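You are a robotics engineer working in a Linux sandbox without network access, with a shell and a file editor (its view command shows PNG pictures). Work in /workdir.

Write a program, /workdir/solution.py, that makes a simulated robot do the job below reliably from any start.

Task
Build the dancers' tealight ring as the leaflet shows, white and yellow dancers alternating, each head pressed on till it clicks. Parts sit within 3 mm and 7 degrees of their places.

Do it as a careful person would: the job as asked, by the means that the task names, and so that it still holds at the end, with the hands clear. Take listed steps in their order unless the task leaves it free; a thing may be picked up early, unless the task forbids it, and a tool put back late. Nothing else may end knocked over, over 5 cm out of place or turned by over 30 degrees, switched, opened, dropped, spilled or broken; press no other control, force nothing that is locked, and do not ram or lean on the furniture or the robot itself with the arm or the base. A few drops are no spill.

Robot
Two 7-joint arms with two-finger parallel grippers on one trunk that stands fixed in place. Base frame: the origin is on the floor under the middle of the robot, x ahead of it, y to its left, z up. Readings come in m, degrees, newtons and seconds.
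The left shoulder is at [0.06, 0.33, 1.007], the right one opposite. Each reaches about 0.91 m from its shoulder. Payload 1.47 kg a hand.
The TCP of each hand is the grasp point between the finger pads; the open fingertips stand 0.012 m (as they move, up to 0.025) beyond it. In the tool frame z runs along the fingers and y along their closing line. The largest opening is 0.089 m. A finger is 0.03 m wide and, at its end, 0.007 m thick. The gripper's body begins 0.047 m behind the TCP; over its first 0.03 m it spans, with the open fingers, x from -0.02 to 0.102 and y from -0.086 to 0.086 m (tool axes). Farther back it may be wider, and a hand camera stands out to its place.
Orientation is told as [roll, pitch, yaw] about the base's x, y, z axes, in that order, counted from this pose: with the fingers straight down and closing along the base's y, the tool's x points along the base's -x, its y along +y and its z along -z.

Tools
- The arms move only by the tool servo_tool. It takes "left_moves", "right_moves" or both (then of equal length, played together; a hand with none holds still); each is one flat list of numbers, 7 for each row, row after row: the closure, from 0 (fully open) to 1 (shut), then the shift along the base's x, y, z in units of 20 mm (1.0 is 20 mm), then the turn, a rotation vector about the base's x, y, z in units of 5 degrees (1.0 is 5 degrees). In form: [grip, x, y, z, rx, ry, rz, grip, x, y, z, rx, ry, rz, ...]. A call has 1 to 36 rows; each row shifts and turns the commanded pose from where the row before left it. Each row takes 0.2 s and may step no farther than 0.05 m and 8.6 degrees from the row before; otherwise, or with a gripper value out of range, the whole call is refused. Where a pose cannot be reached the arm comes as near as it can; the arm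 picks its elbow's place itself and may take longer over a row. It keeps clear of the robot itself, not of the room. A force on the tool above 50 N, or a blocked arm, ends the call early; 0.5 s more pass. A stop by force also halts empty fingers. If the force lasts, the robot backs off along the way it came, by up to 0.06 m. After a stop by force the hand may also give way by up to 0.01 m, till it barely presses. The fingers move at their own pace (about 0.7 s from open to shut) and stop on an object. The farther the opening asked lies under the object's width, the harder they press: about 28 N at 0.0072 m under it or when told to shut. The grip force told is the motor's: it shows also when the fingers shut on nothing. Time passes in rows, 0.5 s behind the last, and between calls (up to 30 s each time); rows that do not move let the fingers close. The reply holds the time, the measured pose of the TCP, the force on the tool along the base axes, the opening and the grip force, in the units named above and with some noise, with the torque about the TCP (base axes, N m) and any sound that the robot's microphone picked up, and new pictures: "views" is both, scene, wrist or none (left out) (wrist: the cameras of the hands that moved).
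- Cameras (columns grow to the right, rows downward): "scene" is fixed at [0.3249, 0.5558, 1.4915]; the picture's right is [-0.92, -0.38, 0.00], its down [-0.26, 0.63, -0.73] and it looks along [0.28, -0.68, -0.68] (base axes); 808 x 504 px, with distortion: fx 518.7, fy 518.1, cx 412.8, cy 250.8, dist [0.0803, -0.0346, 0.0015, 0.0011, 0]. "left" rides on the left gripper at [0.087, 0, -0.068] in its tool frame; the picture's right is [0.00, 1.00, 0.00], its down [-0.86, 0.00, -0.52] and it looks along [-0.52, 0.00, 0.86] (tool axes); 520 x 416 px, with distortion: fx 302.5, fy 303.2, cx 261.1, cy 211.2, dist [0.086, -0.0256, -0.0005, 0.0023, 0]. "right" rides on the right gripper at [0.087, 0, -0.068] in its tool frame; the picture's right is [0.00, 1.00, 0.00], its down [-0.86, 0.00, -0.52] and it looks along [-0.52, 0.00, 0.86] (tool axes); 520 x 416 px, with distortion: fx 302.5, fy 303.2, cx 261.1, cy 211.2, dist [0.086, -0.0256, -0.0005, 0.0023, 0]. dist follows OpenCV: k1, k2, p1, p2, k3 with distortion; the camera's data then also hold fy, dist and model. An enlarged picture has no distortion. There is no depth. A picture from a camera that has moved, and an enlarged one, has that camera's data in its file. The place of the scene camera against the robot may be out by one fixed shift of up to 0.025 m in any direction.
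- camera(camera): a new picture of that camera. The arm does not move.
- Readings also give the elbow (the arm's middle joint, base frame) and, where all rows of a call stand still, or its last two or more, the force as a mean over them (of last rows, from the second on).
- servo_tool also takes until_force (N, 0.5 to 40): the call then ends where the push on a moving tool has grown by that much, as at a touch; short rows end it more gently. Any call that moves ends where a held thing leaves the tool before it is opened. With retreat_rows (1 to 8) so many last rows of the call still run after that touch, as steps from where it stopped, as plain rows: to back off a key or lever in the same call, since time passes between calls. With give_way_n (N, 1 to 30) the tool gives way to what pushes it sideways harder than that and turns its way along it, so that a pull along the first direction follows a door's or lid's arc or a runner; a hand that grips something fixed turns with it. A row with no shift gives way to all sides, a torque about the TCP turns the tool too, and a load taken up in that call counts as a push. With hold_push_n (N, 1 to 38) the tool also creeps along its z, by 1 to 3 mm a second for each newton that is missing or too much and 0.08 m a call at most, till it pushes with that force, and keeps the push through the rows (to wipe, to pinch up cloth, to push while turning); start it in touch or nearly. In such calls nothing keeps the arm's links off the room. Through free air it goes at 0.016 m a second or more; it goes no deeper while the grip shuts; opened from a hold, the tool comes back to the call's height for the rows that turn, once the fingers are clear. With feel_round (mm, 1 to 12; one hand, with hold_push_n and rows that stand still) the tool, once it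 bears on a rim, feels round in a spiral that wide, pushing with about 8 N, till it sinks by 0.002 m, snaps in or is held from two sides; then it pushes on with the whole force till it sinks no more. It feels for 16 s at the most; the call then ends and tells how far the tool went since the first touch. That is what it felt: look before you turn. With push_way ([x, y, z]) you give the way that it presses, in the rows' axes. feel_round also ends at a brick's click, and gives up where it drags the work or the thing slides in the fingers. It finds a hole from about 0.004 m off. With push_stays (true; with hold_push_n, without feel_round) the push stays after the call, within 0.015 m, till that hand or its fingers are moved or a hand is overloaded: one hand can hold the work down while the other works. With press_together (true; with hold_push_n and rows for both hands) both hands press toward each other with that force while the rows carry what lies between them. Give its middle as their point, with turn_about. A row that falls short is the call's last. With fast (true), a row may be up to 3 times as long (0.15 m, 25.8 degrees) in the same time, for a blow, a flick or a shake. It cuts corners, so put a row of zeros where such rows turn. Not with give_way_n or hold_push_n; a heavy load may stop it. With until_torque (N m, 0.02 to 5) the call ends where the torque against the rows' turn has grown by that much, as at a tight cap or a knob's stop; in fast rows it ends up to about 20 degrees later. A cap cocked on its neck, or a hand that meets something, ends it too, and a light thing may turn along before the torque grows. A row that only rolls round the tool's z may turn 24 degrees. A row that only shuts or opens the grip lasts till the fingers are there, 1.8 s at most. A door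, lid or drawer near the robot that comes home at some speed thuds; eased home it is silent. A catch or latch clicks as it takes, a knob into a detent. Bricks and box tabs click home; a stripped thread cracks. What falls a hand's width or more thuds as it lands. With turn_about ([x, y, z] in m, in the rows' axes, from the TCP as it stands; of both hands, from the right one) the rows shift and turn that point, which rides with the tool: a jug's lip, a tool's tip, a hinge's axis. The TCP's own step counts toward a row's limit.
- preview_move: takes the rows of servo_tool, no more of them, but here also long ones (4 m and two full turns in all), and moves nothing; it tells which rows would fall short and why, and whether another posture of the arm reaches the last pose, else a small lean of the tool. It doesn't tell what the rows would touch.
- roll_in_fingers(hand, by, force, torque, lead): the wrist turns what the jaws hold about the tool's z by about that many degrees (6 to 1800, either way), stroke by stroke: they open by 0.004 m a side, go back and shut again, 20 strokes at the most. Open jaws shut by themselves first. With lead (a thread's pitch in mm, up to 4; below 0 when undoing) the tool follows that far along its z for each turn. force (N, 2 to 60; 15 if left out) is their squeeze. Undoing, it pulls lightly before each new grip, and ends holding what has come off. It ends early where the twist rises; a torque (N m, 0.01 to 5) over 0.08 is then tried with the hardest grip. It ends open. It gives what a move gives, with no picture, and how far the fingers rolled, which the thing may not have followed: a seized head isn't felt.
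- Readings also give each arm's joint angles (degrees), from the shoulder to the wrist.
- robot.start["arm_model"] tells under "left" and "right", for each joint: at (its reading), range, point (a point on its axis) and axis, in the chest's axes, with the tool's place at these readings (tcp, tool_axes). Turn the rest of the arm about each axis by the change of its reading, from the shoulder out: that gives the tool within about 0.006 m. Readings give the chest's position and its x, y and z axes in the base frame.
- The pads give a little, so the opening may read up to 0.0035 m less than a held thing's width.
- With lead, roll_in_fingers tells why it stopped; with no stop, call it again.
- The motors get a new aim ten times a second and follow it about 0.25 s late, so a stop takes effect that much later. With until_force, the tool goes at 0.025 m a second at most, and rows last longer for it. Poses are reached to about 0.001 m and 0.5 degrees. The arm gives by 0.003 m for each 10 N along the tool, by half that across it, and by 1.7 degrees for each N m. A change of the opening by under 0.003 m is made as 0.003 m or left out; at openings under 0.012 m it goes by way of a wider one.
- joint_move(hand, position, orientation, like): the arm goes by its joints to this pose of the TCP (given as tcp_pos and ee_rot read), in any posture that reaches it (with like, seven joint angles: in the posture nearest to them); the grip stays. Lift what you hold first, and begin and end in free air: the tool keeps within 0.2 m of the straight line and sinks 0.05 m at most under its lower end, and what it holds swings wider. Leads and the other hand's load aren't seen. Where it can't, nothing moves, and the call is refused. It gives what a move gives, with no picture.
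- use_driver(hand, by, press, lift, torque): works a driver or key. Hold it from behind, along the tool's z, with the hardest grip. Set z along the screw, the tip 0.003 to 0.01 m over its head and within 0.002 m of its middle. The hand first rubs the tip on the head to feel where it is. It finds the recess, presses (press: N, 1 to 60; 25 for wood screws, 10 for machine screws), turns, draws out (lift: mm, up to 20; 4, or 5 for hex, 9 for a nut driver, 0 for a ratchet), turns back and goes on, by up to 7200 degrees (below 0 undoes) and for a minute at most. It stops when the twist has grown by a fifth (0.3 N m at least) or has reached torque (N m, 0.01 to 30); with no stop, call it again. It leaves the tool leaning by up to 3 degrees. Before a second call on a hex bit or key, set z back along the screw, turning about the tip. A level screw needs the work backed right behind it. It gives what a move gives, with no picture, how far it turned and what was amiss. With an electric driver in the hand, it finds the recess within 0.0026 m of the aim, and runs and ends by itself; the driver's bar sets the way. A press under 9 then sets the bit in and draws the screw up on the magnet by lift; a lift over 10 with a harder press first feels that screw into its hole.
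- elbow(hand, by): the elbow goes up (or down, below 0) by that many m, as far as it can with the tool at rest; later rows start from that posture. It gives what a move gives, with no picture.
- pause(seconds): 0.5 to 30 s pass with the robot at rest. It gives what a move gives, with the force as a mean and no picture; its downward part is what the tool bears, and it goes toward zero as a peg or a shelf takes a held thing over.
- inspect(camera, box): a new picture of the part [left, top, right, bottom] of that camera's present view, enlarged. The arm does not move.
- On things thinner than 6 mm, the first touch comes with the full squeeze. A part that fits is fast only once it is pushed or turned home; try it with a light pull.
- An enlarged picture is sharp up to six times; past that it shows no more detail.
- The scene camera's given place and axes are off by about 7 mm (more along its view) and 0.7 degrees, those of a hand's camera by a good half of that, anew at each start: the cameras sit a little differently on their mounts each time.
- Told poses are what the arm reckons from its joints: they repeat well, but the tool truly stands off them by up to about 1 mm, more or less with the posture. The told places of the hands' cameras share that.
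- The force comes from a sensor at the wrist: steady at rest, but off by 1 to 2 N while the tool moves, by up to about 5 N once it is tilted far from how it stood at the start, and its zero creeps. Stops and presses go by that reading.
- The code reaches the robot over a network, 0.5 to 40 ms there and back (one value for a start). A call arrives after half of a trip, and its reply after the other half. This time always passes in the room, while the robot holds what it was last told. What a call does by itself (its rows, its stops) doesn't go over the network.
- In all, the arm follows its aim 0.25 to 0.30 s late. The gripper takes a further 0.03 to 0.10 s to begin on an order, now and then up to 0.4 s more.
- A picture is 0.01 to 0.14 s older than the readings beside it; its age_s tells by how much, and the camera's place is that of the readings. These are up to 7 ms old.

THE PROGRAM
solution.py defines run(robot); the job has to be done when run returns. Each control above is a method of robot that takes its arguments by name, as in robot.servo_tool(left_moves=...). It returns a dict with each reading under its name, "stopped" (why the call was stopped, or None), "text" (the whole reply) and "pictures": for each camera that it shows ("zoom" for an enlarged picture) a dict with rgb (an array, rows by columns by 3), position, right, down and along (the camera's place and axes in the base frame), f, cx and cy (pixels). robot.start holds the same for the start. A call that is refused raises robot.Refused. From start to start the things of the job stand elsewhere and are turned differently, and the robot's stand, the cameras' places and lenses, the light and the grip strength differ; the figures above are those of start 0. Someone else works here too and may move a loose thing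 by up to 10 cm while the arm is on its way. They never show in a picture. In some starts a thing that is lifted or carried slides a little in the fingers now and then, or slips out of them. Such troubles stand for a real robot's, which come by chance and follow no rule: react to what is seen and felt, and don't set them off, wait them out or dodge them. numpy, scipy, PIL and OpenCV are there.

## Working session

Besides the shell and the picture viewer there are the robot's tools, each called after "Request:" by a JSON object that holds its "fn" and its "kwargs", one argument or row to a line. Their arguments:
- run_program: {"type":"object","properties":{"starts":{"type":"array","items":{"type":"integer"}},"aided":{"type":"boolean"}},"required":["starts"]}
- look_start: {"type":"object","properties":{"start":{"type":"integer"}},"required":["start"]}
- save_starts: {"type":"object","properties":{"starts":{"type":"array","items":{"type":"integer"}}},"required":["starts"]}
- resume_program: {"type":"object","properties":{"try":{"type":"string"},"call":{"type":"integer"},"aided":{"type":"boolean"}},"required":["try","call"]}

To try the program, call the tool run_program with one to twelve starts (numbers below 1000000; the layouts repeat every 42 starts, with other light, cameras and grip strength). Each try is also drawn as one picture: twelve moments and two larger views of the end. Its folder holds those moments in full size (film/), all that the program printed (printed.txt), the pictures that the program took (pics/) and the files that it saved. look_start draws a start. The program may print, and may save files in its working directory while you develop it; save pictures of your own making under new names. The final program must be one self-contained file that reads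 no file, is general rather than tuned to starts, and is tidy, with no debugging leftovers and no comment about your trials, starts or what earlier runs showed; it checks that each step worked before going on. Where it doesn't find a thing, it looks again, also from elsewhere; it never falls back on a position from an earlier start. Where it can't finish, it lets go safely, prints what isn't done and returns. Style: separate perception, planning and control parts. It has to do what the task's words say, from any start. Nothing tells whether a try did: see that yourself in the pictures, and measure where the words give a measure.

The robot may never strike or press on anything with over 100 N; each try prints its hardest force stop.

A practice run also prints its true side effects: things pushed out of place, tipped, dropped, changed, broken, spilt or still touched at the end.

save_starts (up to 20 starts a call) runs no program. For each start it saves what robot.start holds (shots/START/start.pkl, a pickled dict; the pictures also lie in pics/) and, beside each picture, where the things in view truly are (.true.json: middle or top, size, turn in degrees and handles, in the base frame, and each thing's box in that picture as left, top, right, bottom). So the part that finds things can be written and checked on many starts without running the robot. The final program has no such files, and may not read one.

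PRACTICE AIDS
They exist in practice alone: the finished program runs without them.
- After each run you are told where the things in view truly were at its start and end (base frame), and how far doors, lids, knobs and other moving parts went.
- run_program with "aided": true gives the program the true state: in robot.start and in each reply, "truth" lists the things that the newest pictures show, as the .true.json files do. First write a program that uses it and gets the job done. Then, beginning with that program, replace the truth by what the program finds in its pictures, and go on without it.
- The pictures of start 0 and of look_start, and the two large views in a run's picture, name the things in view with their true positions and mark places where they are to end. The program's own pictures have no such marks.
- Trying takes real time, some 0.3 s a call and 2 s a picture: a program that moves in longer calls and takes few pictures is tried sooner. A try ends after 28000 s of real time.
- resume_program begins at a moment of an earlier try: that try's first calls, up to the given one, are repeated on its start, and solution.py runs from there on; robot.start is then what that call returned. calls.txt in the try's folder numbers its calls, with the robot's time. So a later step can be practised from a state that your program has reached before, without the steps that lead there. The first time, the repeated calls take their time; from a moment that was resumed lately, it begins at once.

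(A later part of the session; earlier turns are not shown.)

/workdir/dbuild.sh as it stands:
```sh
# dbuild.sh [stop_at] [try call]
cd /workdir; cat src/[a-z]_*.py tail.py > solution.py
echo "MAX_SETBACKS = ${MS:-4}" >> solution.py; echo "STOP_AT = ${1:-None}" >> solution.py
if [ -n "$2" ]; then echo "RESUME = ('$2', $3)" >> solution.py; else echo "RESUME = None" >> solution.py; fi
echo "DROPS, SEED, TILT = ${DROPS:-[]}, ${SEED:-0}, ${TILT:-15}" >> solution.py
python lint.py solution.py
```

```bash
cd /workdir && cat src/h_job.py
```

```text
# ======================================================================================
# The job: the leaflet's steps, each checked before the next.
# ======================================================================================

class Job:
    SETBACKS, FAILURES_IN_A_ROW, PRESSES = 36, 16, 3
    SHOTS = {"left": [(0.44, 0.33), (0.70, 0.33)],
             "right": [(0.44, -0.325), (0.70, -0.325), (0.70, 0.0), (0.46, 0.0)]}

    def __init__(self, robot):
        self.arms = [Arm(robot, hand) for hand in ("left", "right")]
        self.scene = self.planner = None
        self.surveys = self.setbacks = self.failures = 0
        self.acquainted = self.unsure = self.has_room = False
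        self.lost = None
        self.unpressed, self.clicked, self.doubted = [], set(), set()

    def count_failures(self, count):
        self.failures = count
        if self.planner:
            self.planner.restlessness = 25 * max(0, count - 1)

    # Getting about

    def rise(self, arm):
        """Draws a hand straight up out of the things on the table."""
        airway = self.planner.present_airway(arm)
        lift = airway.lift(arm.pose)
        if lift > 6 * MM:
            hover = airway.hover(arm.pose)
            arm.move(hover.pose if hover else arm.pose.shifted(UP * lift), within=6 * MM)

    def fly(self, arm, stand):
        self.rise(arm)
        shift, twist = arm.misses(stand.pose)
        if shift > 3 * MM or twist > 2:
            for stop in self.planner.present_airway(arm).route(stand):
                arm.swing(stop)

    def travel(self, arm, stand):
        """Takes one arm to a stand, with the other out of its way."""
        for other in self.arms:
            if other is not arm:
                self.fly(other, other.home)
        self.fly(arm, stand)

    # Looking

    def survey(self):
        """Pictures of the whole table from high above; each time from slightly elsewhere."""
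        offset = (X_AXIS + UP) * 0.02 * (self.surveys % 3) + UP * 1.2
        self.surveys += 1
        rot, views = level_tool(0, 31), []
        for arm in self.arms:
            for x, y in self.SHOTS[arm.hand]:
                tool = Pose(offset + (x, y, 0) - rot @ CAMERA.pos, rot)
                angles = arm.kinematics.solve(tool)
                if angles is not None:
                    arm.swing(Stand(tool, angles))
                    views.append(arm.look())
            arm.swing(arm.home)
        return views

    def get_to_know(self):
        """Maps the table, finds the disc, sets both cameras right on it and lists the parts."""
        for arm in self.arms:
            if self.planner:
                self.fly(arm, arm.home)
            else:
                arm.swing(arm.home)
        views = self.survey()
        for arm in self.arms:
            learn_table_tint([view for view in views if view.eye is arm.eye])
        self.scene = Scene(views)
        self.scene.find_disc(views)
        self.planner = Planner(self.scene, self.arms)
        for arm in reversed(self.arms):
            stands = self.planner.all_round(arm, self.scene.disc.middle)
            self.scene.disc = calibrate(self.looks(arm, stands), self.scene.disc)
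        self.scene.table = Table(views)
        self.take_stock(views)
        self.scene.table.add_rails(self.scene.loose)

    def looks(self, arm, stands, *enlarged):
        views = []
        for stand in stands:
            self.travel(arm, stand)
            views.append(arm.look(*enlarged))
        if not views:
            raise Trouble(f"the {arm.hand} camera has nowhere to look from")
        return views

    def take_stock(self, views, ring_views=()):
        """Lists the loose parts; what is not found standing is sought toppled as well.

        Fallen dancers, and fallen parts next to another thing, get a closer look at once.
        """
        scene, table = self.scene, self.scene.table
        scene.loose, parts, aslant = [], [], []
        if scene.needed(WHITE) + scene.needed(YELLOW):
            arm, sides = self.planner.arms_for(table.rack)[0], (150, 180, 210, 120, 240)
            stands = self.planner.lookouts(arm, Thing(WHITE, Pose(table.rack)), sides, 0.34, 35)
            aslant = self.looks(arm, list(stands.values())[:3])
        for shape in (WHITE, YELLOW):
            parts += scene.sought(shape, aslant, table.rack - 0.2, table.rack + 0.2)
        for shape in (HOLDER, TEALIGHT, TUBE, HEAD):
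            found = scene.sought(shape, views, table.low, table.high)
            if shape is self.lost or len(found) < scene.needed(shape):
                found += scene.sought(shape, views, table.low, table.high, toppled=True)
                found += scene.sought_at_ring(shape, ring_views) if ring_views else []
            parts += found
        doubtful = [part for part in scene.list_loose(parts) if part.shape is self.lost][:3]
        for shape in (WHITE, YELLOW):
            doubtful += scene.sought_fallen(shape, [*views, *ring_views, *aslant], spare=shape is self.lost)
        for part in doubtful:
            if not scene.is_listed(part):
                self.examine(part)

    def check_ring(self):
        """Looks the ring over from two sides, notes which parts sit in it and gives the pictures.

        The holder and the tealight lie too deep to be knocked out, or to be seen well later on.
        """
        scene = self.scene
        above = Thing(TUBE, scene.disc.pose.shifted(UP * 0.06))
        arm, stands = self.planner.two_lookouts(above, distances=(0.26, 0.32))
        views = self.looks(arm, stands, scene.disc.middle + UP * 0.04, 0.22)
        scene.follow_disc(views)
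        empty = scene.empty_seats()
        for seat in reversed(SEATS):
            if seat not in empty and seat.shape not in (HOLDER, TEALIGHT) and not scene.holds(seat, views):
                self.strike_off(seat)
        for seat in empty:
            if seat.base in (None, *scene.filled) and scene.holds(seat, views, SURE):
                self.tick_off(seat)
        return views

    def tick_off(self, seat):
        self.scene.filled.append(seat)
        if seat in PEGS and seat not in self.clicked:
            self.unpressed += [seat] * self.PRESSES

    def strike_off(self, seat):
        self.scene.filled.remove(seat)
        self.unpressed = [other for other in self.unpressed if other is not seat]
        self.doubted.add(seat)

    def examine(self, part):
        """Looks at a loose part from two sides; gives it as it really lies, or None."""
        arm, stands = self.planner.two_lookouts(part)
        views = self.looks(arm, stands, part.middle, part.shape.height + 0.045)
        seen = self.scene.studied(part, views)
        if seen.score < SURE or self.scene.is_listed(seen, part):
            seen = None
        elif seen.shape is HEAD:
            for arm, stand in self.planner.end_lookouts(seen) if abs(seen.lean - 90) < 45 else ():
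                views += self.looks(arm, [stand], seen.middle, 0.06)
            seen = with_hole_known(seen, views)
        self.scene.replace(part, seen)
        return seen

    def choose(self, shape):
        """A loose part of this kind, examined: one that is in the ring's way, else the likeliest."""
        def merit(part):
            return part.score + 0.1 * (part.lean < 20) + crowds(part, [self.scene.disc.middle])

        while True:
            parts = [part for part in self.scene.loose if part.shape is shape]
            if not parts:
                raise Trouble(f"no loose {shape.name} is in sight", shape)
            part = self.examine(max(parts, key=merit))
            if part:
                return part

    def check_grip(self, arm, view):
        """Finds how the held part lies in the fingers."""
        part = in_hand(arm.load(), view)
        arm.held = arm.held._replace(part=Thing(part.shape, arm.pose.inverse() @ part.pose, part.score))

    # Handling

    def pick(self, part, transfer):
        arm, grip, approach = transfer.arm, transfer.grip, transfer.pick
        shape, pose = part.shape, part.pose
        turned = pose.inverse() @ approach.part
        back = way_out(approach.tool)
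        back = back * depth_in_hand(shape, grip, back @ approach.part.rot)
        self.rise(arm)
        arm.open_to(transfer.opening)
        self.travel(arm, approach.hover)
        for near in (False, True):
            if near:
                arm.move((pose @ turned @ grip.tool).shifted(back + UP * 8 * MM))
            view = arm.look(pose.to_world(shape.middle), shape.height + shape.width + 0.02)
            pose = self.scene.confirmed(part, pose, view)
        pose = pose @ turned
        arm.move((pose @ grip.tool).shifted(back), within=1.5 * MM)
        arm.move(pose @ grip.tool, guarded=True, within=1.5 * MM)
        arm.shut()
        if abs(arm.opening + MM - grip.width) > 3 * MM:
            arm.open_to(transfer.opening)
            raise Trouble(f"the fingers did not close on the {shape.name}")
        arm.held = Held(Thing(shape, squared(arm.pose.inverse() @ pose, shape)), arm.opening)
        self.scene.replace(part)
        if shape is not DISC:
            arm.line(arm.pose.shifted(UP * 0.015), pace=4 * MM)
            self.rise(arm)
            self.check_grip(arm, arm.look(arm.load().middle, shape.height + shape.width))

    def let_go(self, arm, opening):
        arm.open_to(opening)
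        arm.move(arm.pose.shifted(UP * 0.02), within=6 * MM)

    def set_down(self, arm, approach):
        """Stands the held part on the table."""
        self.travel(arm, approach.hover)
        shape = arm.held.part.shape
        self.check_grip(arm, arm.look(arm.load().middle, shape.height + shape.width))
        tool = approach.part @ arm.held.part.pose.inverse()
        arm.move(tool.shifted(UP * 6 * MM))
        arm.line(tool, touch=3)
        part = Thing(shape, approach.part, 1.0)
        arm.open_to(arm.opening + 5 * MM)
        self.let_go(arm, arm.opening + 6 * MM)
        self.scene.loose.append(part)
        return part

    def put_aside(self, part, kept_clear, seat=None):
        """Moves a part to a free spot, upright or at least on its side; tells whether it could."""
        transfer = self.planner.aside(part, kept_clear, seat)
        if transfer:
            self.pick(part, transfer)
            self.set_down(transfer.arm, transfer.put)
        return bool(transfer)

    def drag(self, part):
        """Draws a fallen dancer into the open; tells whether there was a way."""
        plan = self.planner.dragging(part, self.planner.space(part))
        if plan:
            arm, approach, end = plan
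            self.travel(arm, approach.hover)
            arm.shut()
            arm.move(approach.tool.shifted(UP * 6 * MM), guarded=True)
            arm.wipe(at_height(end.middle - part.middle, 0))
            self.scene.replace(part, end)
            if not self.examine(end):
                raise Trouble(f"the {part.shape.name} did not follow the fingertips", part.shape)
        return bool(plan)

    def unblock(self, part):
        """Frees a part, or takes away a thing that hems it in, if need be out of the ring again."""
        scene, flat = self.scene, abs(part.pose.rot[2, 1]) > 0.7
        if flat and self.failures < self.FAILURES_IN_A_ROW / 2 and self.drag(part):
            return
        kept_clear = [scene.disc.middle, part.middle]
        for other, seat in self.planner.hindrances(part):
            if seat is None:
                other = self.examine(other)
                if not other or self.put_aside(other, kept_clear):
                    return
            elif self.planner.can_take(other, self.planner.space(seat)):
                self.strike_off(seat)
                self.has_room, self.setbacks = False, self.setbacks + 1
                if self.put_aside(other, kept_clear):
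                    return
                self.tick_off(seat)
        if not self.drag(part):
            raise Trouble(f"no hand can take the {part.shape.name}")

    def make_room(self):
        """Clears the space round the disc and brings the disc within reach of the hands."""
        scene, start = self.scene, self.scene.disc.pose.pos
        place = start if scene.filled else self.planner.disc_place()
        moving, way = apart(start, place) > MM, np.linspace(start, place, 5)
        due = [] if moving else [seat.shape for seat in scene.empty_seats()[:1]]
        for part in [part for part in scene.loose if part.shape not in due and crowds(part, way)]:
            part = self.examine(part)
            if part and not self.put_aside(part, way) and (scene.filled or crowds(part, way, margin=0)):
                return self.unblock(part)
        if moving:
            self.move_disc(place)
        self.has_room = True

    def move_disc(self, place):
        disc = self.scene.disc
        transfer = self.planner.shifting(place)
        arm = transfer.arm
        self.pick(disc, transfer)
        lift = UP * 12 * MM
        shift = at_height(place - disc.pose.pos, 0)
        arm.line(arm.pose.shifted(lift), pace=4 * MM)
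        arm.move(arm.pose.shifted(shift))
        arm.press(3, 1.6)
        self.scene.disc = Thing(DISC, disc.pose.shifted(shift))
        arm.open_to(transfer.opening)
        self.rise(arm)
        self.scene.follow_disc([arm.look()])

    def insert(self, arm, seat, approach):
        """Takes the held part to its seat, looking at both on the way down, and lets it in."""
        scene, shape = self.scene, seat.shape
        self.travel(arm, approach.hover)
        turned = Pose(rot=scene.at_seat(seat).pose.rot.T @ approach.part.rot)
        for height in (0.016, 2.5 * MM):
            view = arm.look()
            self.check_grip(arm, view)
            goal = scene.aim(seat, view, arm.load()) @ turned
            arm.move(goal.shifted(UP * (seat.depth + height)) @ arm.held.part.pose.inverse(),
                     guarded=height < 0.01, within=MM if height < 0.01 else 2.5 * MM)

        def missing():
            return arm.load().pose.pos[2] - goal.pos[2]

        clicks = arm.clicks
        arm.press(3 if shape is HEAD else 5, (2.0 if shape is HEAD else 1.2) + 50 * seat.depth)
        if missing() > seat.depth - 3 * MM:
            arm.press(6, 0.4, feel_round=4)
        if missing() > seat.depth - 3 * MM:
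            raise Trouble(f"the {shape.name} does not go in")
        if shape is not TEALIGHT and missing() > 2.5 * MM:
            arm.press(10, 1.0)
        self.let_go(arm, arm.opening + 2 * Planner.RELEASE + MM)
        self.clicked.discard(seat)
        self.tick_off(seat)
        if arm.clicks > clicks:
            self.note_click(seat)
        scene.loose = [part for part in scene.loose if scene.needed(part.shape)]
        self.rise(arm)
        self.check_seat(seat, [arm.look(scene.at_seat(seat).middle, shape.height + shape.width + 0.02)])

    def check_seat(self, seat, views):
        if not self.scene.holds(seat, views):
            self.strike_off(seat)
            raise Trouble(f"the {seat.shape.name} does not sit in its place", seat.shape)
        self.count_failures(0)

    def click(self, seat):
        """Presses a head on with the shut fingertips."""
        arm, approach = self.planner.pressing(seat)
        self.travel(arm, approach.hover)
        arm.shut()
        before = self.scene.at_seat(seat).middle
        self.scene.follow_disc([arm.look()])
        arm.move(approach.tool.shifted(self.scene.at_seat(seat).middle - before), guarded=True, within=MM)
        self.unpressed.remove(seat)
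        if arm.press_till_click():
            self.note_click(seat)

    def note_click(self, seat):
        self.clicked.add(seat)
        self.unpressed = [other for other in self.unpressed if other is not seat]

    def fill(self, seat):
        """One of the leaflet's steps; a part that cannot go straight to its seat is set right first.

        So is one that would need a slanting hand, which hides the seat from its camera.
        """
        part = self.choose(seat.shape)
        transfer = self.planner.transfer(part, self.planner.onto_seat(seat))
        awkward = not transfer or (self.failures < 10 and angle_between(transfer.put.tool.axis, -UP) > 26)
        if not (awkward and self.put_aside(part, [self.scene.disc.middle], seat)):
            if transfer:
                self.pick(part, transfer)
                return self.insert(transfer.arm, seat, transfer.put)
            self.unblock(part)
        self.count_failures(self.failures + 1)

    def carry_on(self, arm):
        """Goes on with a part that is still in the hand after a setback."""
        part, planner, seat = arm.load(), self.planner, self.scene.empty_seats()[0]
        put = (seat.shape is part.shape and self.failures % 2 and self.has_room
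               and planner.placing(arm, part.shape, arm.grip(), planner.onto_seat(seat), planner.space()))
        if put:
            self.insert(arm, seat, put)
        else:
            self.unload(arm)

    def unload(self, arm):
        """Sets the held part down on a free spot."""
        part, planner = arm.load(), self.planner
        for targets in planner.onto_free_spots(part, [self.scene.disc.middle]):
            put = planner.placing(arm, part.shape, arm.grip(), targets, planner.space())
            if put:
                return self.set_down(arm, put)
        raise Trouble(f"there is no place to put the {part.shape.name}")

    def look_again(self):
        """After a setback: hands out of the way, then a new look at whatever may have changed."""
        scene, before = self.scene, self.scene.disc
        for arm in self.arms:
            self.rise(arm)
        arm = next((arm for arm in self.arms if arm.held), None)
        if arm:
            stands = self.planner.all_round(arm, before.middle, distances=(0.38, 0.34))
            scene.find_disc(self.looks(arm, stands[2:3] or stands[:1]))
        else:
            for arm in self.arms:
                self.fly(arm, arm.home)
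            views = self.survey()
            scene.find_disc(views)
            self.take_stock(views, self.check_ring())
            scene.loose += [Thing(seat.shape, scene.at_seat(seat).pose, 1.0)
                            for seat in scene.empty_seats() if seat in self.doubted]
            self.doubted.clear()
        self.has_room = self.has_room and bool(arm) and apart(before.middle, scene.disc.middle) < 0.02

    def step(self):
        """Does the next thing that is needed; tells whether there was any."""
        holding = next((arm for arm in self.arms if arm.held), None)
        if not self.acquainted:
            self.get_to_know()
            self.acquainted, self.unsure = True, False
        elif self.unsure:
            self.look_again()
            self.unsure = False
        elif holding:
            self.carry_on(holding)
        elif not self.has_room:
            self.make_room()
        elif self.unpressed:
            self.click(self.unpressed[0])
        elif self.scene.empty_seats():
            self.fill(self.scene.empty_seats()[0])
        else:
            self.check_ring()
            if self.scene.empty_seats():
                raise Trouble("a part has left its place")
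            return False
        return True

    def withdraw(self, arm):
        """Puts down whatever a hand still holds and takes the hand clear of the table."""
        if arm.held:
            try:
                self.unload(arm)
            except Trouble:
                arm.lower_and_open()
        if self.planner:
            self.fly(arm, arm.home)

    def report(self, checked):
        empty = self.scene.empty_seats() if self.scene else SEATS
        for name, count in collections.Counter(seat.shape.name for seat in empty).items():
            print(f"Not done: {count} x {name} still to be fitted.")
        silent = [seat for seat in PEGS if seat not in empty and seat not in self.clicked]
        if silent:
            print(f"Not done: {len(silent)} x head not heard to click.")
        if not empty and not silent:
            print("The ring is built." if checked else "Not done: the last check of the ring.")

    def work(self):
        done = False
        while not done and self.setbacks < self.SETBACKS and self.failures < self.FAILURES_IN_A_ROW:
            try:
                done = not self.step()
            except Trouble as trouble:
                print(f"Setback: {trouble}.")
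                self.setbacks += 1
                self.count_failures(self.failures + 1)
                self.unsure = True
                self.lost = trouble.shape or self.lost
        for arm in sorted(self.arms, key=lambda arm: arm.held is not None):
            try:
                self.withdraw(arm)
            except Trouble as trouble:
                print(f"Not done: the {arm.hand} hand is not back at rest, as {trouble}.")
        self.report(done)


def run(robot):
    Job(robot).work()
```

```bash
cd /workdir && cat src/a_base.py src/g_control.py src/e_scene.py
```

```text
"""Builds the dancers' tealight ring with two arms, guided by the cameras on the hands.

The file has five parts: shapes, perception, planning, control and the job itself.
Lengths are in metres and, unless a name says otherwise, angles in degrees.
"""
import collections
import copy
import functools
import itertools

import cv2
import numpy as np
from scipy.optimize import least_squares
from scipy.spatial.transform import Rotation

MM = 0.001
X_AXIS, Y_AXIS, UP = np.eye(3)
FINGERS_DOWN = np.diag([-1.0, 1.0, -1.0])


class Trouble(Exception):
    """A step did not work out. shape names the kind of part, if any, that may have fallen."""

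    def __init__(self, message, shape=None):
        super().__init__(message)
        self.shape = shape


class Refusal(Trouble):
    """The robot would not make a move, and nothing has moved."""


def unit(vector):
    vector = np.asarray(vector, float)
    return vector / np.maximum(np.linalg.norm(vector, axis=-1, keepdims=True), 1e-12)


def spin(vector):
    """The rotation matrix of a rotation vector given in radians."""
    return cv2.Rodrigues(np.asarray(vector, float))[0]


def turn(axis, degrees):
    return spin(unit(axis) * np.radians(degrees))


def turn_between(start, end):
    """The rotation vector, in degrees, that takes one orientation to another."""
    return Rotation.from_matrix(end @ start.T).as_rotvec(degrees=True)


def swing_onto(start, end):
    """The shortest rotation that takes one direction to another."""
    axis = np.cross(start, end)
    if np.linalg.norm(axis) < 1e-9:
        return np.eye(3) if np.dot(start, end) > 0 else turn(square_to(start), 180)
    return spin(unit(axis) * np.arctan2(np.linalg.norm(axis), np.dot(start, end)))


def square_to(direction):
    return unit(np.cross(direction, X_AXIS if abs(direction[0]) < 0.7 else Y_AXIS))


def angle_between(a, b):
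    return float(np.degrees(np.arccos(np.clip(unit(a) @ unit(b), -1, 1))))


def heading(degrees):
    radians = np.radians(degrees)
    return np.stack([np.cos(radians), np.sin(radians), np.zeros_like(radians)], axis=-1)


def bearing(vector):
    return float(np.degrees(np.arctan2(vector[1], vector[0])))


def wrap(degrees, period=360.0):
    return (degrees + period / 2) % period - period / 2


def at_height(point, z):
    return np.array([point[0], point[1], z], float)


def apart(a, b):
    """The distance of two points as seen from above."""
    return float(np.hypot(a[0] - b[0], a[1] - b[1]))


class Pose:
    """A place and an orientation."""

    def __init__(self, pos=(0, 0, 0), rot=None):
        self.pos = np.array(pos, float)
        self.rot = np.eye(3) if rot is None else np.array(rot, float)

    def __matmul__(self, other):
        return Pose(self.pos + self.rot @ other.pos, self.rot @ other.rot)

    def inverse(self):
        return Pose(-self.rot.T @ self.pos, self.rot.T)

    def to_world(self, points):
        return np.asarray(points, float) @ self.rot.T + self.pos

    def to_local(self, points):
        return (np.asarray(points, float) - self.pos) @ self.rot

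    def shifted(self, shift):
        return Pose(self.pos + shift, self.rot)

    def turned(self, rot, about):
        return Pose(about + rot @ (self.pos - about), rot @ self.rot)

    @property
    def axis(self):
        return self.rot[:, 2]


# ======================================================================================
# Control: one arm's moves, its grip and its camera.
# ======================================================================================

class Arm:
    ROW_SHIFT, ROW_TURN = 0.02, 5.0
    HOMES = {"left": (0.27, 0.50, 1.13), "right": (0.48, -0.325, 1.13)}

    def __init__(self, robot, hand):
        self.robot, self.hand = robot, hand
        self.kinematics = Kinematics(robot.start, hand)
        home = Pose(self.HOMES[hand], level_tool(0, 0))
        self.home = Stand(home, self.kinematics.solve(home))
        self.eye = Eye()
        self.closure = 0.0
        self.held = None
        self.clicks = 0
        self.note(robot.start)
        self.lens = self.view(robot.start["pictures"][hand])

    def note(self, reply):
        rot = Rotation.from_euler("xyz", reply[f"{self.hand}_ee_rot"], degrees=True).as_matrix()
        self.pose = Pose(reply[f"{self.hand}_tcp_pos"], rot @ FINGERS_DOWN)
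        self.angles = np.array(reply[f"{self.hand}_joint angles"], float)
        self.opening = float(np.clip(reply[f"{self.hand}_gripper_width"], 0, WIDEST))
        self.clicks += "snap" in str(reply.get("heard"))
        self.stop = reply.get("stopped") or ""

    def call(self, control, **arguments):
        try:
            reply = getattr(self.robot, control)(**arguments)
        except self.robot.Refused as refusal:
            raise Refusal(f"the robot refused a move: {refusal}") from refusal
        self.note(reply)
        if self.held and ("left the tool" in self.stop or self.opening < self.held.width - 5 * MM):
            shape, self.held = self.held.part.shape, None
            raise Trouble(f"the {shape.name} slipped out of the fingers", shape)
        if "its limit" in self.stop or "blocked" in self.stop:
            raise Trouble(f"the {self.hand} hand met something")
        return reply

    def rows(self, count, shift=np.zeros(3), twist=np.zeros(3), rest=0, **options):
        row = [self.closure, *(shift / count / self.ROW_SHIFT), *(twist / count / self.ROW_TURN)]
        moves = [float(number) for number in row] * count + [self.closure, 0, 0, 0, 0, 0, 0] * rest
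        self.call("servo_tool", views="none", **{f"{self.hand}_moves": moves}, **options)

    def line(self, goal, touch=None, pace=0.025):
        """Moves straight to a pose; tells whether a touch of that many newtons came first."""
        shift, twist = goal.pos - self.pose.pos, turn_between(self.pose.rot, goal.rot)
        count = int(min(35, max(np.linalg.norm(shift) / pace, np.linalg.norm(twist) / 6) + 1))
        self.rows(count, shift, twist, rest=1, **({"until_force": touch} if touch else {}))
        return bool(self.stop)

    def misses(self, goal):
        return (float(np.linalg.norm(goal.pos - self.pose.pos)),
                float(np.linalg.norm(turn_between(self.pose.rot, goal.rot))))

    def move(self, goal, guarded=False, within=2.5 * MM):
        """Moves straight to a pose through what should be free air."""
        for _ in range(3):
            touched = self.line(goal, touch=8 if guarded else None)
            shift, twist = self.misses(goal)
            if shift < (3 * MM if touched else within) and twist < 1:
                return
            if touched:
                raise Trouble(f"the {self.hand} hand met something")
        if shift > 4 * MM or twist > 2:
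            raise Trouble(f"the {self.hand} arm fell short")

    def swing(self, stand, halvings=3):
        """Goes to a stand by the joints; if the robot finds no way, by halves or by straight pieces."""
        angles = Rotation.from_matrix(stand.pose.rot @ FINGERS_DOWN).as_euler("xyz", degrees=True)
        try:
            for _ in range(2):
                self.call("joint_move", hand=self.hand, position=stand.pose.pos.tolist(),
                          orientation=angles.tolist(), like=stand.angles.tolist())
                if "left the tool" not in self.stop:
                    break
        except Refusal:
            if not halvings:
                return self.move(stand.pose, within=6 * MM)
            halfway = (self.angles + stand.angles) / 2
            for stop in (Stand(self.kinematics.chain(halfway)[0], halfway), stand):
                self.swing(stop, halvings - 1)
        if self.misses(stand.pose)[0] > 0.01:
            raise Trouble(f"the {self.hand} arm fell short")

    def press(self, force, seconds, **options):
        """Bears down with a force, following whatever gives way."""
        self.rows(int(round(seconds / 0.2)), hold_push_n=force, push_way=[0, 0, -1], **options)

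    def press_till_click(self):
        """Bears down ever harder and then eases off; tells whether a click was heard.

        The arm gives sideways under the push, which is made up for on the way.
        """
        spot, offset, clicks = self.pose.pos, np.zeros(3), self.clicks
        for force in (4, 10, 15, 19, 23, 27):
            drift = at_height(spot - self.pose.pos, 0)
            self.press(force, 1.0, shift=drift)
            offset = offset + drift
            if self.clicks > clicks:
                break
        self.press(1, 1.2, shift=-offset)
        self.line(self.pose.shifted(UP * 0.015), pace=5 * MM)
        return self.clicks > clicks

    def wipe(self, shift):
        """Bears lightly on what is below and goes sideways, slowly enough to follow it down a step."""
        pieces = int(np.linalg.norm(shift) / 0.012) + 1
        self.press(5, 1.6)
        for _ in range(pieces):
            self.press(5, 1.6, shift=shift / pieces)
        self.line(self.pose.shifted(UP * 0.015), pace=5 * MM)

    def lower_and_open(self):
        """Lets go of a part once it bears on whatever is below it."""
        if self.held:
            drop = self.load().cloud[:, 2].min() - TABLE
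            self.line(self.pose.shifted(-UP * drop), touch=3)
        self.open_to(self.opening + 0.012)

    def open_to(self, opening):
        self.held = None
        closure = float(np.clip(1 - opening / WIDEST, 0, 1))
        if abs(closure - self.closure) > 0.01:
            self.closure = closure
            self.rows(2)

    def shut(self):
        self.closure = 1.0
        self.rows(2)

    def view(self, picture):
        return View(picture, self.eye, self.pose, self.opening)

    def look(self, point=None, size=None):
        """A picture; given a point and a size, one enlarged to show about that much round it."""
        if point is not None:
            lens = self.lens.from_hand(self.pose)
            whole = np.array(lens.free.shape[::-1])
            half = whole / 2 * max(size * lens.scale(point) / whole[1], 1 / 5)
            if half[0] < 0.4 * whole[0]:
                centre = np.clip(lens.project(point), half, whole - half)
                box = np.rint([centre - half, centre + half]).astype(int).ravel().tolist()
                return self.view(self.robot.inspect(camera=self.hand, box=box)["pictures"]["zoom"])
        return self.view(self.robot.camera(camera=self.hand)["pictures"][self.hand])

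    def load(self):
        """The held part in the base frame."""
        return Thing(self.held.part.shape, self.pose @ self.held.part.pose)

    def grip(self):
        return Grip(self.held.part.pose.inverse(), self.held.width, 0)


Held = collections.namedtuple("Held", "part width")


class Scene:
    """All that is known of the table, of the ring so far and of the loose parts."""

    def __init__(self, views):
        self.table = Table(views)
        self.leaflet = best_of([fitted_level(LEAFLET, views, pose, 18 * MM) for pose
                                in large_candidates(LEAFLET, views, self.table, 12 * MM)], FOUND)
        self.disc = None
        self.filled, self.loose = [], []

    def at_seat(self, seat):
        return Thing(seat.shape, self.disc.pose @ seat.pose)

    def seated(self):
        return [self.at_seat(seat) for seat in self.filled]

    def things(self, *but):
        """All that stands on the table, but for the given things and the parts at the given seats."""
        seated = [self.at_seat(seat) for seat in self.filled if seat not in but]
        return [thing for thing in (self.leaflet, self.disc, *seated, *self.loose)
                if thing is not None and thing not in but]

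    def among_others(self, views, *but):
        """The views for fitting something that the other things may hide; the tube hides nothing."""
        return [view.among([thing for thing in self.things(*but) if thing.shape is not TUBE])
                for view in views]

    def is_listed(self, part, *but):
        """Whether a find is only another sight of a known thing."""
        return any(other.shape is part.shape and np.linalg.norm(other.middle - part.middle) < 12 * MM
                   for other in self.things(*but))

    def empty_seats(self):
        return [seat for seat in SEATS if seat not in self.filled]

    def needed(self, shape):
        return sum(seat.shape is shape for seat in self.empty_seats())

    def find_disc(self, views):
        """Looks for the disc with all that is on it: first where it was, then all over the table."""
        whole = Assembly(self.filled)
        found = self.disc and best_of([fitted_level(whole, views, self.disc.pose, 6 * MM)], SURE)
        if not found:
            poses = large_candidates(DISC, views, self.table, 6 * MM)
            if any(seat in SLOTS for seat in self.filled):
                turned = [pose @ Pose(rot=turn(UP, yaw)) for pose in poses[:1] for yaw in range(0, 360, 5)]
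                poses = sorted(turned, key=lambda pose: -judged(whole, views, pose, 3 * MM).score)[:4]
            poses += [self.disc.pose] if self.disc else []
            found = best_of([fitted_level(whole, views, pose, 9 * MM) for pose in poses], FOUND)
        if not found:
            raise Trouble("the disc is not in sight")
        self.disc = Thing(DISC, found.pose, found.score)

    def follow_disc(self, views):
        """Fits the disc anew where it was last seen."""
        found = fitted_level(Assembly(self.filled), views, self.disc.pose, 4 * MM)
        if found.score < FOUND:
            raise Trouble("the disc is not where it was")
        self.disc = Thing(DISC, found.pose, found.score)

    def seen_at_seat(self, seat, views, firm=False):
        """Fits the part at a seat; if firm, it is known to stand upright and fully home."""
        part = self.at_seat(seat)
        others = [self.disc] + [self.at_seat(other) for other in self.filled
                                if other not in (seat, seat.base) or seat.shape is TEALIGHT and other is RECESS]
        views = [view.among(others) for view in views]
        shift, twist = ((1.5 * MM, 1.5 * MM, 0.2 * MM), (0.3, 0.3, 3)) if firm else (2 * MM, 3)
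        return refined(seat.shape, views, part.pose, shift, twist)

    def sought(self, shape, views, low, high, toppled=False):
        """Candidates for the loose parts of one kind."""
        count = self.needed(shape)
        poses = placed(shape, shape.standing(), (TABLE, MAT))
        if toppled:
            rots = shape.standing() if shape is HEAD else shape.toppled()
            poses = placed(shape, rots, (TABLE, MAT, TABLE + DISC.height))
        hiding = [thing.cloud[::11] for thing in (self.leaflet, *self.seated()) if thing]
        views = [view.behind(hiding) for view in views]
        found = find_parts(shape, views, low, high, poses, count) if count else []
        return [part for part in found if self.table.top[map_cells(part.middle)]]

    def sought_at_ring(self, shape, views):
        """Candidates for a part that has fallen beside the ring, onto it or into the tube."""
        rots = shape.standing() + ([] if shape is HEAD else shape.leaning() + shape.toppled())
        poses = placed(shape, rots, [TABLE] + [TABLE + top for top, _ in RING_TOPS])
        centre, views = self.disc.middle, self.among_others(views, self.disc, self.leaflet)
        return find_parts(shape, views, centre - 0.12, centre + 0.12, poses, 1) if self.needed(shape) else []

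    def list_loose(self, parts):
        """Keeps the best of the candidates that claim the same room, and gives back the others.

        Much looks like a head, so heads come last.
        """
        self.loose, others = [], []
        for part in sorted(parts, key=lambda part: 0.2 * (part.shape is HEAD) - 0.15 * (part.lean < 20)
                           - part.score):
            free = all(apart(part.middle, other.middle) > 0.35 * (part.shape.width + other.shape.width)
                       for other in (*self.loose, *self.seated()))
            (self.loose if free else others).append(part)
        return [part for part in others if not self.is_listed(part)]

    def clues(self, shape, views, known):
        return [Clues(view.among([thing for thing in known if thing.shape is not TUBE]), shape, known, self.table)
                for view in views]

    def sure_things(self, *but):
        return [thing for thing in self.things(self.disc, *but) if thing not in self.loose or thing.score > SURE]

    def sought_fallen(self, shape, views, spare):
        """Candidates, in any attitude, that make up the count of one colour's dancers, or one more."""
        known, found, tried = self.sure_things(), [], []
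        count = self.needed(shape) + spare - sum(part.shape is shape for part in self.loose if part in known)
        while self.needed(shape) and len(found) < count and len(tried) < count + 2:
            clues = self.clues(shape, views, known + found)
            tried.append(likeliest_place(clues, self.table, tried))
            fit = tumbled(clues, tried[-1])
            found += [fit] if fit and fit.score > 0.7 * FOUND else []
        return found

    def studied(self, part, views):
        """A loose part as close pictures show it, standing, leaning or toppled."""
        shape, views = part.shape, self.among_others(views, part)
        floors = self.table.floors(part.middle, shape.width / 2)
        floors += [TABLE + top for top, under in RING_TOPS
                   if apart(part.middle, self.disc.middle) < (under.width + shape.height) / 2]
        fit = find_again(part, views, floors, shape.standing(), 7 * MM)
        if isinstance(shape, Dancer):
            other = fit.score < 0.6 and tumbled(self.clues(shape, views, self.sure_things(part)), part.middle)
        else:
            other = (fit.score < 0.78 or fit.lean > 8 or shape is HEAD) and find_again(
                part, views, floors, shape.toppled() + shape.leaning() * (shape is not HEAD), 10 * MM)
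        favour = 0.01 if shape is HEAD else 0.04
        return max(fit, other or fit, key=lambda thing: thing.score + favour * (thing.lean < 20))

    def confirmed(self, part, pose, view):
        """The pose of a part that is about to be taken, from one more picture."""
        views = self.among_others([view], part)
        twist = 0.05 if isinstance(part.shape, Round) else (0.2, 0.2, 0.7)
        seen = refined(part.shape, views, pose, (2 * MM, 2 * MM, 0.2 * MM), twist)
        if agreement(part.shape, views, seen.pose, NO_SHIFT, 0.5 * MM)[0] < FOUND:
            raise Trouble(f"the {part.shape.name} is not where it was")
        return seen.pose

    def aim(self, seat, view, held):
        """Where a seat is now, going by the disc or by the part that guides into the seat."""
        views = [view.behind([held.cloud[::5]])]
        self.follow_disc(views)
        if seat.base is None:
            views = [views[0].among([part for part in self.seated() if part.shape is not TUBE])]
            return fitted_level(DISC, views, self.disc.pose, 1.5 * MM).pose @ seat.pose
        pose, base = self.at_seat(seat).pose, self.seen_at_seat(seat.base, views, firm=True)
        shift = base.pose.to_world(seat.base.pose.to_local(seat.pose.pos)) - pose.pos
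        return pose.shifted(at_height(shift, 0)) if base.score > FOUND else pose

    def holds(self, seat, views, least=0.8 * FOUND):
        """Whether the pictures show a seat's part in its place, and in no other pose much better."""
        firm, free = (self.seen_at_seat(seat, views, firm) for firm in (True, False))
        off = min(apart(fit.middle, self.at_seat(seat).middle) for fit in (firm, free))
        return firm.score > max(least, free.score - 0.2) and off < 2.5 * MM

    def replace(self, part, by=None):
        self.loose = [other for other in self.loose if other is not part] + ([by] if by else [])


def squared(pose, shape):
    """A part's pose in the tool's frame once the pads have centred it between them."""
    if shape is DISC:
        return pose
    middle = pose.to_world(shape.middle)
    normal = pose.rot[:, 1] if isinstance(shape, Dancer) else pose.axis
    across, along = abs(normal[1]) > 0.5, abs(normal[1]) < 0.87
    rot = swing_onto(normal, unit(normal * (along, across, along)))
    return pose.turned(rot, middle).shifted(-Y_AXIS * middle[1])


def in_hand(part, view):
    """Fits a held part in the picture of the hand that holds it.

    It may have slid down or up or swung between the pads; each needs its lead in score to be believed.
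    """
    shape, views, tool = part.shape, [view.between_fingers()], view.tool

    def fitted(swings, slides):
        shifts, rated = np.outer(slides, -way_out(tool) * MM), []
        for swing in swings:
            pose = part.pose.turned(turn(tool.rot[:, 1], swing), tool.to_world(UP * 0.018))
            scores = agreement(shape, views, pose, shifts, 0.6 * MM)
            rated.append(Thing(shape, pose.shifted(shifts[scores.argmax()]), scores.max()))
        return refined(shape, views, best_of(rated, -1).pose, (0.7 * MM, 0.3 * MM, 0.5 * MM), (0.1, 0.7, 0.1),
                       reach=2 * MM, axes=tool.rot)

    fits = [(fitted([0], [0]), 0), (fitted([0], np.arange(2, 20, 0.7)), 0.06),
            (fitted([0], np.arange(-12, -2, 0.7)), 0.15)]
    if shape is not HEAD:
        fits.append((fitted(range(-24, 25, 2), np.arange(-1, 2)), 0.15))
    return max(fits, key=lambda entry: entry[0].score - entry[1])[0]
```

```bash
cd /workdir && cat tail.py && cat sm.sh lg.sh && cat src/d_tumble.py
```

```text
# ---------------------------------------------------------------- development only
import pickle, time, sys, traceback, os
_LOG = open("log.txt", "w")
_REC = []
_ST = {"n": 0, "truth": {}, "job": None, "clock": 0, "t0": time.time()}
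_NAMES = {'slotted disc': [DISC], 'dancer': [WHITE, YELLOW], 'brass holder': [HOLDER], 'battery tealight': [TEALIGHT], 'clear tube shade': [TUBE], 'bead head': [HEAD]}
_SHAPES = {s.name: s for s in (DISC, LEAFLET, HOLDER, TEALIGHT, TUBE, HEAD, WHITE, YELLOW)}
np.set_printoptions(precision=4, suppress=True, linewidth=200)


def LOG(*a):
    print(f"[{_ST['n']:3d} {_ST['clock']:6.1f}]", *a, file=_LOG, flush=True)


def _pk(t):
    return None if t is None else (t.shape.name, t.pose.pos, t.pose.rot, t.score)


def _up(t):
    return None if t is None else Thing(_SHAPES[t[0]], Pose(t[1], t[2]), t[3])


def _err(t):
    if t is None:
        return "None"
    c = t.pose.to_world(UP * (0.0225 if t.shape is TEALIGHT else t.shape.height / 2))
    tr = [q for q in _ST["truth"].values() if t.shape in _NAMES.get(q["name"], [])] if _ST["truth"] else []
    s = f"{t.shape.name} {np.round(c, 4)} lean {t.lean:.1f} yaw {bearing(t.pose.rot[:, 0]):.1f} sc {t.score:.2f}"
    if tr:
        q = min(tr, key=lambda q: np.linalg.norm(c - q["centre"]))
        s += f" | err {np.round((c - q['centre']) * 1e3, 1)} tilt {q['tilt']} yaw {q['yaw']}"
    return s


def _state(job):
    sc = job.scene
    d = {"eyes": [(a.eye.mount.pos, a.eye.mount.rot, a.eye.table_tint, 0) for a in job.arms],
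         "closure": [a.closure for a in job.arms],
         "held": [a.held and (_pk(a.held.part), a.held.width) for a in job.arms],
         "job": {k: v for k, v in vars(job).items() if isinstance(v, (int, bool, float, str))},
         "lost": job.lost and job.lost.name,
         "clicked": [SEATS.index(s) for s in job.clicked],
         "unpressed": [SEATS.index(s) for s in job.unpressed]}
    if sc is not None:
        d.update(leaflet=_pk(sc.leaflet), disc=_pk(sc.disc), loose=[_pk(t) for t in sc.loose],
                 filled=[SEATS.index(s) for s in sc.filled])
    return d


def _restore(job, d, table):
    for a, (p, r, t, _), c, h in zip(job.arms, d["eyes"], d["closure"], d["held"]):
        a.eye.mount, a.eye.table_tint, a.closure = Pose(p, r), t, c
        a.held = h and Held(_up(h[0]), h[1])
    vars(job).update(d["job"])
    job.lost = d["lost"] and _SHAPES[d["lost"]]
    job.unpressed = [SEATS[k] for k in d["unpressed"]]
    job.clicked = {SEATS[k] for k in d.get("clicked", [])}
    sc = job.scene = Scene.__new__(Scene)
    sc.table = Table.__new__(Table)
    vars(sc.table).update(table)
    sc.table.inland = depths(sc.table.top)
    sc.leaflet, sc.disc, sc.loose = _up(d["leaflet"]), _up(d["disc"]), [_up(t) for t in d["loose"]]
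    sc.filled = [SEATS[k] for k in d["filled"]]
    job.planner = Planner(sc, job.arms)


class _Robot:
    def __init__(self, robot):
        self._r, self.start, self.Refused = robot, dict(robot.start), robot.Refused

    def __getattr__(self, name):
        def call(**kw):
            _ST["n"] += 1
            try:
                r = getattr(self._r, name)(**kw)
            except self.Refused as e:
                LOG("REFUSED", name, e, {k: v if isinstance(v, str) else np.round(v, 3) for k, v in kw.items()}, [np.round(a.angles) for a in _ST["job"].arms])
                raise
            _ST["clock"] = r.get("clock", _ST["clock"])
            if r.get("pictures") and r.get("truth"):
                tr = r["truth"]["things"] if isinstance(r["truth"], dict) else r["truth"]
                _ST["truth"] = dict(enumerate(tr))
            h = kw.get("hand") or kw.get("camera") or ("left" if "left_moves" in kw else "right")
            if name not in ("camera", "inspect"):
                mv = kw.get(h + "_moves")
                what = f"{len(mv)//7}r g{mv[0]:.2f} d{np.round(np.array(mv[1:4])*len(mv)/7*20,1)}" if mv else ""
                opt = {k: v for k, v in kw.items() if k in ("until_force", "hold_push_n", "feel_round", "give_way_n")}
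                LOG("    .", name[:5], h[0], what, opt or "", "->", np.array(r[h + "_tcp_pos"]), "F", np.array(r[h + "_wrist_force"]),
                    "w", r[h + "_gripper_width"], (r.get("stopped") or "")[:70], r.get("heard") or "")
            return r
        return call


def _wrap(owner, name, show):
    f = getattr(owner, name) if not isinstance(owner, dict) else owner[name]

    def g(*a, **k):
        t = time.process_time()
        try:
            r = f(*a, **k)
        except Trouble as e:
            LOG(name, "TROUBLE", e)
            raise
        LOG(name, show(r, *a), f"({time.process_time() - t:.1f}s)")
        return r
    if isinstance(owner, dict):
        owner[name] = g
    else:
        setattr(owner, name, g)


def _ap(a):
    return f"[{np.round(a.tool.pos, 3)} tilt {angle_between(a.tool.axis, -UP):.0f} cam {bearing(a.tool.rot[:, 0]):.0f} c{a.cost:.0f}]"


def _tr(r, *a):
    return r and f"{r.arm.hand} grip {np.round(r.grip.tool.pos * 1e3)} pitch {np.degrees(np.arcsin(r.grip.tool.rot[2, 0])):.0f} open {r.opening:.3f} {_ap(r.pick)} {_ap(r.put)}"


_wrap(Scene, "find_disc", lambda r, s, *a: _err(s.disc) + " ; " + _err(s.leaflet))
_wrap(Scene, "follow_disc", lambda r, s, *a: _err(s.disc))
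_wrap(Scene, "list_loose", lambda r, s, *a: "".join("\n        " + _err(t).split(" |")[0] for t in s.loose))
_wrap(Scene, "sought_fallen", lambda r, *a: [_err(t).split(" |")[0] for t in r])
_wrap(Scene, "studied", lambda r, *a: _err(r))
_wrap(Scene, "seen_at_seat", lambda r, *a: _err(r))
_wrap(Scene, "confirmed", lambda r, s, p, *a: _err(Thing(p.shape, r)))
_wrap(Scene, "holds", lambda r, *a: r)
_wrap(globals(), "in_hand", lambda r, p, v, *a: _err(r) + f" change {np.round((r.pose.pos - p.pose.pos) @ v.tool.rot * 1e3, 1)}")
_wrap(globals(), "calibrate", lambda r, v, *a: f"{len(v)} views {_err(r)} mount {v[0].eye.mount.pos * 1e3} {turn_between(np.eye(3), v[0].eye.mount.rot)}")
_wrap(globals(), "with_hole_known", lambda r, h, v: f"{r and round(r.lean)} " + str([[(round(a), round(float(hole_darkness(w, h, e)), 2)) for w in v for a in [angle_between(h.pose.axis * (2 * e - 1), w.pose.pos - h.middle)] if a < 70] for e in (0, 1)]))
_wrap(Planner, "transfer", _tr)
_wrap(Planner, "shifting", _tr)
_wrap(Planner, "hindrances", lambda r, *a: [(o.shape.name, np.round(o.middle, 2), bool(s)) for o, s in r])
_wrap(Planner, "dragging", lambda r, s, p, *a: r and f"{r[0].hand} {_ap(r[1])} by {np.round(r[2].middle - p.middle, 3)}")
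_wrap(Planner, "disc_place", lambda r, *a: r)
_wrap(Planner, "two_lookouts", lambda r, *a: r[0].hand)
_wrap(Planner, "pressing", lambda r, *a: r[0].hand + _ap(r[1]))
_look = Arm.look


def _look2(self, *a, **k):
    v = _look(self, *a, **k)
    job = _ST["job"]
    _REC.append(dict(n=_ST["n"], hand=self.hand, tool=(v.tool.pos, v.tool.rot), opening=self.opening, tag=(lambda f: f.f_back.f_code.co_name if f.f_code.co_name == "looks" else f.f_code.co_name)(sys._getframe(1)),
                     state=_state(job), truth=list(_ST["truth"].values())))
    LOG("    look", _REC[-1]["tag"])
    return v


Arm.look = _look2
_step = Job.step
_STATES = {}


def _step2(self):
    if self.acquainted:
        _STATES[_ST["n"]] = _state(self)
        LOG("==== STEP filled", len(self.scene.filled), "real", round(time.time() - _ST["t0"]))
        if STOP_AT is not None and len(self.scene.filled) >= STOP_AT and not self.unpressed:
            return False
    try:
        return _step(self)
    except Trouble as e:
        LOG("!!!! TROUBLE", e, "@", "/".join(f.name for f in traceback.extract_tb(e.__traceback__)[2:] if f.name != "g"))
        if self.setbacks >= MAX_SETBACKS:
            raise SystemExit
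        raise


Job.step = _step2
_insert = Job.insert
_DICE = {}
_print = print


def print(*a, **k):
    if "file" in k or not str(a[0]).startswith("Setback"):
        _print(*a, **k)


def _insert2(self, arm, seat, approach):
    k = SEATS.index(seat)
    if "rng" not in _DICE:
        _DICE["rng"] = np.random.default_rng(int(abs(self.arms[0].robot.start["left_tcp_pos"][0]) * 1e4) + SEED)
        _DICE["todo"] = {int(_DICE["rng"].choice(g)) for g in DROPS}
    if k in _DICE["todo"]:
        _DICE["todo"].discard(k)
        rng = _DICE["rng"]
        self.travel(arm, Stand(arm.pose, arm.angles))
        f = float(np.clip(rng.uniform(-0.45, 1.08), 0, 1))
        angles = arm.angles + f * (approach.hover.angles - arm.angles)
        pose = arm.kinematics.chain(angles)[0].shifted(UP * 0.01)
        pose = Pose(pose.pos, turn(heading(rng.uniform(0, 360)), rng.uniform(0, TILT)) @ pose.rot)
        arm.swing(Stand(pose, angles))
        LOG("DEV DROP", seat.shape.name, "at", round(f, 2), arm.load().middle)
        arm.open_to(arm.opening + 0.012)
        raise Trouble(f"DEV dropped {seat.shape.name}", seat.shape)
    return _insert(self, arm, seat, approach)


Job.insert = _insert2


def run(robot):
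    rb = _Robot(robot)
    old = None
    if RESUME:
        old = pickle.load(open(f"/workdir/runs/{RESUME[0]}/rec.pkl", "rb"))
        for k in ("arm_model", "pictures"):
            rb.start[k] = old["start"][k]
        _ST["n"] = RESUME[1]
    job = _ST["job"] = Job(rb)
    if old:
        _restore(job, old["states"][RESUME[1]], old["table"])
        for a in job.arms:
            a.note(old["start"])
            a.lens = a.view(old["start"]["pictures"][a.hand])
            a.note(rb.start)
        job.setbacks = job.failures = 0
    try:
        job.work()
    except SystemExit:
        pass
    except BaseException:
        LOG(traceback.format_exc())
        print(traceback.format_exc()[-200:])
    finally:
        LOG("END real", round(time.time() - _ST["t0"]))
        print("filled", job.scene and len(job.scene.filled), "calls", _ST["n"], "clock", _ST["clock"], "real", round(time.time() - _ST["t0"]))
        pickle.dump(dict(looks=_REC, states=_STATES, table=job.scene and vars(job.scene.table),
                         start=old["start"] if old else {k: v for k, v in rb.start.items() if k != "pictures"} | {"pictures": {h: rb.start["pictures"][h] for h in ("left", "right")}}), open("rec.pkl", "wb"))
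# sm.sh run from to : summary of decisions
bash lg.sh $1 ${2:-0} ${3:-9999} ${4:-190} | grep "studied\|!!!!\|hindr\|dragging [lr]\|DEV\|REFUSED\|STEP\|transfer [lr]\|feel_round\|Error" | awk '/transfer/{t=$0;next} {if(t)print t;t="";print}' | awk '/STEP/{s=$5 $6; if(s==p)next; p=s} {print}' | sed 's/([0-9.]*s)//; s/ real [0-9]*//; s/\] yaw.*//'
# lg.sh run from to : calls from..to
awk -v a=$2 -v b=$3 '/^\[/{n=substr($0,2,3)+0} n>=a&&n<=b' runs/$1/log.txt | grep -v "    look " | cut -c1-${4:-170} | sed 's/  */ /g'


def carried(points, rots):
    """The points as each of many rotations turns them."""
    return points @ rots.swapaxes(1, 2)


class Clues:
    """What one picture tells of a fallen dancer, for rating many poses at once.

    A pixel of the dancer's colour votes for it and any other against it, unless a known
    thing, or what lies beyond the table, may be the cause.
    """

    def __init__(self, view, shape, known, table):
        def clear_of(clouds):
            return view.behind(clouds).free.astype(np.float32)

        alike = [thing for thing in known if shape.has_colour(thing.shape.tints[0].mean(axis=1), 0)]
        self.view, self.shape = view, shape
        self.telling = clear_of([thing.cloud[::5] for thing in alike])
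        on_table = 1 - clear_of([MAP[table.inland > 8 * MM][::97] + UP * TABLE])
        self.votes = np.where(shape.has_colour(view.tint_map(), 0), self.telling * on_table,
                              -clear_of([thing.cloud[::5] for thing in known]))

    def presence(self, points):
        """How much of the colour there is round the points."""
        rows, columns, seen = self.view.cells(self.view.project(points))
        blur = 12 * MM * self.view.scale(points[seen].mean(axis=0)) if seen.any() else 1
        return np.sqrt(cv2.GaussianBlur(np.maximum(self.votes, 0), (0, 0), blur))[rows, columns] * seen

    def colour(self, middles, rots, blur):
        """The mean vote on the dancer's bars."""
        points = carried(self.shape.bars - self.shape.middle, rots) + middles[:, None]
        rows, columns, seen = self.view.cells(self.view.project(points))
        return (cv2.GaussianBlur(self.votes, (0, 0), blur)[rows, columns] * seen).mean(axis=1)

    def lines(self, middles, rots, blur):
        """How well the lines on the dancer's near face run along lines in the picture."""
        local, rots = self.view.pose.to_local(middles), self.view.pose.rot.T @ rots
        local -= rots @ self.shape.side * np.sign(np.sum(rots[..., 1] * local, axis=1))[:, None]
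        points, ways = self.shape.face
        points, ways = carried(points - self.shape.middle, rots) + local[:, None], carried(ways, rots)
        along = ways[..., :2] * points[..., 2:] - points[..., :2] * ways[..., 2:]
        wanted = (along[..., 1] + 1j * along[..., 0]) ** 2
        wanted /= np.abs(wanted) + 1e-12
        rows, columns, seen = self.view.cells(self.view.pixels(points))
        found = (self.view.grain(blur) * self.telling)[rows, columns] * seen
        return (found * (wanted - wanted.mean(axis=1, keepdims=True))).real.mean(axis=1)


def likeliest_place(clues, table, tried):
    """Where above the table the pictures show most of a colour that no known thing accounts for."""
    points = MAP[::5, ::5][table.top[::5, ::5]]
    for place in tried:
        points = points[np.linalg.norm((points - place)[:, :2], axis=1) > 0.04]
    points = np.vstack([points + UP * (TABLE + z * MM) for z in range(10, 100, 20)])
    amount = sum(clue.presence(points) for clue in clues)
    return points[np.argmax(amount / (0.5 + sum(clue.view.shows(points) for clue in clues)))]


def tumbled(clues, place):
    """The dancer, in any attitude, that fits best near a place.

    Chance poses are bettered by chance steps that grow smaller; each round drops the worse.
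    """
    shape, dice = clues[0].shape, np.random.default_rng(0)
    clues = [clue for clue in clues if clue.view.shows(place)]

    def rated(slack):
        scores = np.zeros(len(middles))
        for clue in clues:
            blur = slack * clue.view.scale(place)
            scores += clue.colour(middles, rots, blur)
            scores += 2 * clue.lines(middles, rots, blur) if slack < 2.6 * MM else 0
        sunk = TABLE - middles[:, 2] - (rots[:, 2] @ (shape.bars - shape.middle).T).min(axis=1)
        return scores - 100 * np.maximum(sunk, 0)

    middles = at_height(place, TABLE + 0.05) + dice.uniform(-1, 1, (20000, 3)) * (0.03, 0.03, 0.05)
    rots = Rotation.from_quat(dice.normal(size=(len(middles), 4))).as_matrix()
    scores = rated(4 * MM)
    for keep, step in zip(np.geomspace(1500, 12, 9).astype(int), np.geomspace(7 * MM, 0.7 * MM, 9)):
        brood = 6000 // keep
        parents = np.argsort(-scores)[:keep].repeat(brood)
        sizes = step * np.tile(np.linspace(0, 1, brood) ** 0.5, keep)[:, None]
        shifts, twists = dice.normal(size=(2, len(parents), 3)) * sizes
        middles = middles[parents] + shifts
        rots = Rotation.from_rotvec(twists / (shape.width / 2)).as_matrix() @ rots[parents]
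        scores = rated(max(step / 2, 0.7 * MM))
        fittest = scores.reshape(keep, brood).argmax(axis=1) + brood * np.arange(keep)
        middles, rots, scores = middles[fittest], rots[fittest], scores[fittest]
    views = [clue.view for clue in clues]
    return best_of([refined(shape, views, Pose(middles[k] - rots[k] @ shape.middle, rots[k]), 3 * MM, 6)
                    for k in np.argsort(-scores)[:6] if views], 0)
```

```bash
cd /workdir && cp -r src src_bak_027 && MS=14 DROPS="[[0,1,2],[3,4,5],[6,7,8],[9]]" SEED=2 TILT=6 bash dbuild.sh 10; tail -4 solution.py
```

```text
MAX_SETBACKS = 14
STOP_AT = 10
RESUME = None
DROPS, SEED, TILT = [[0,1,2],[3,4,5],[6,7,8],[9]], 2, 6
```

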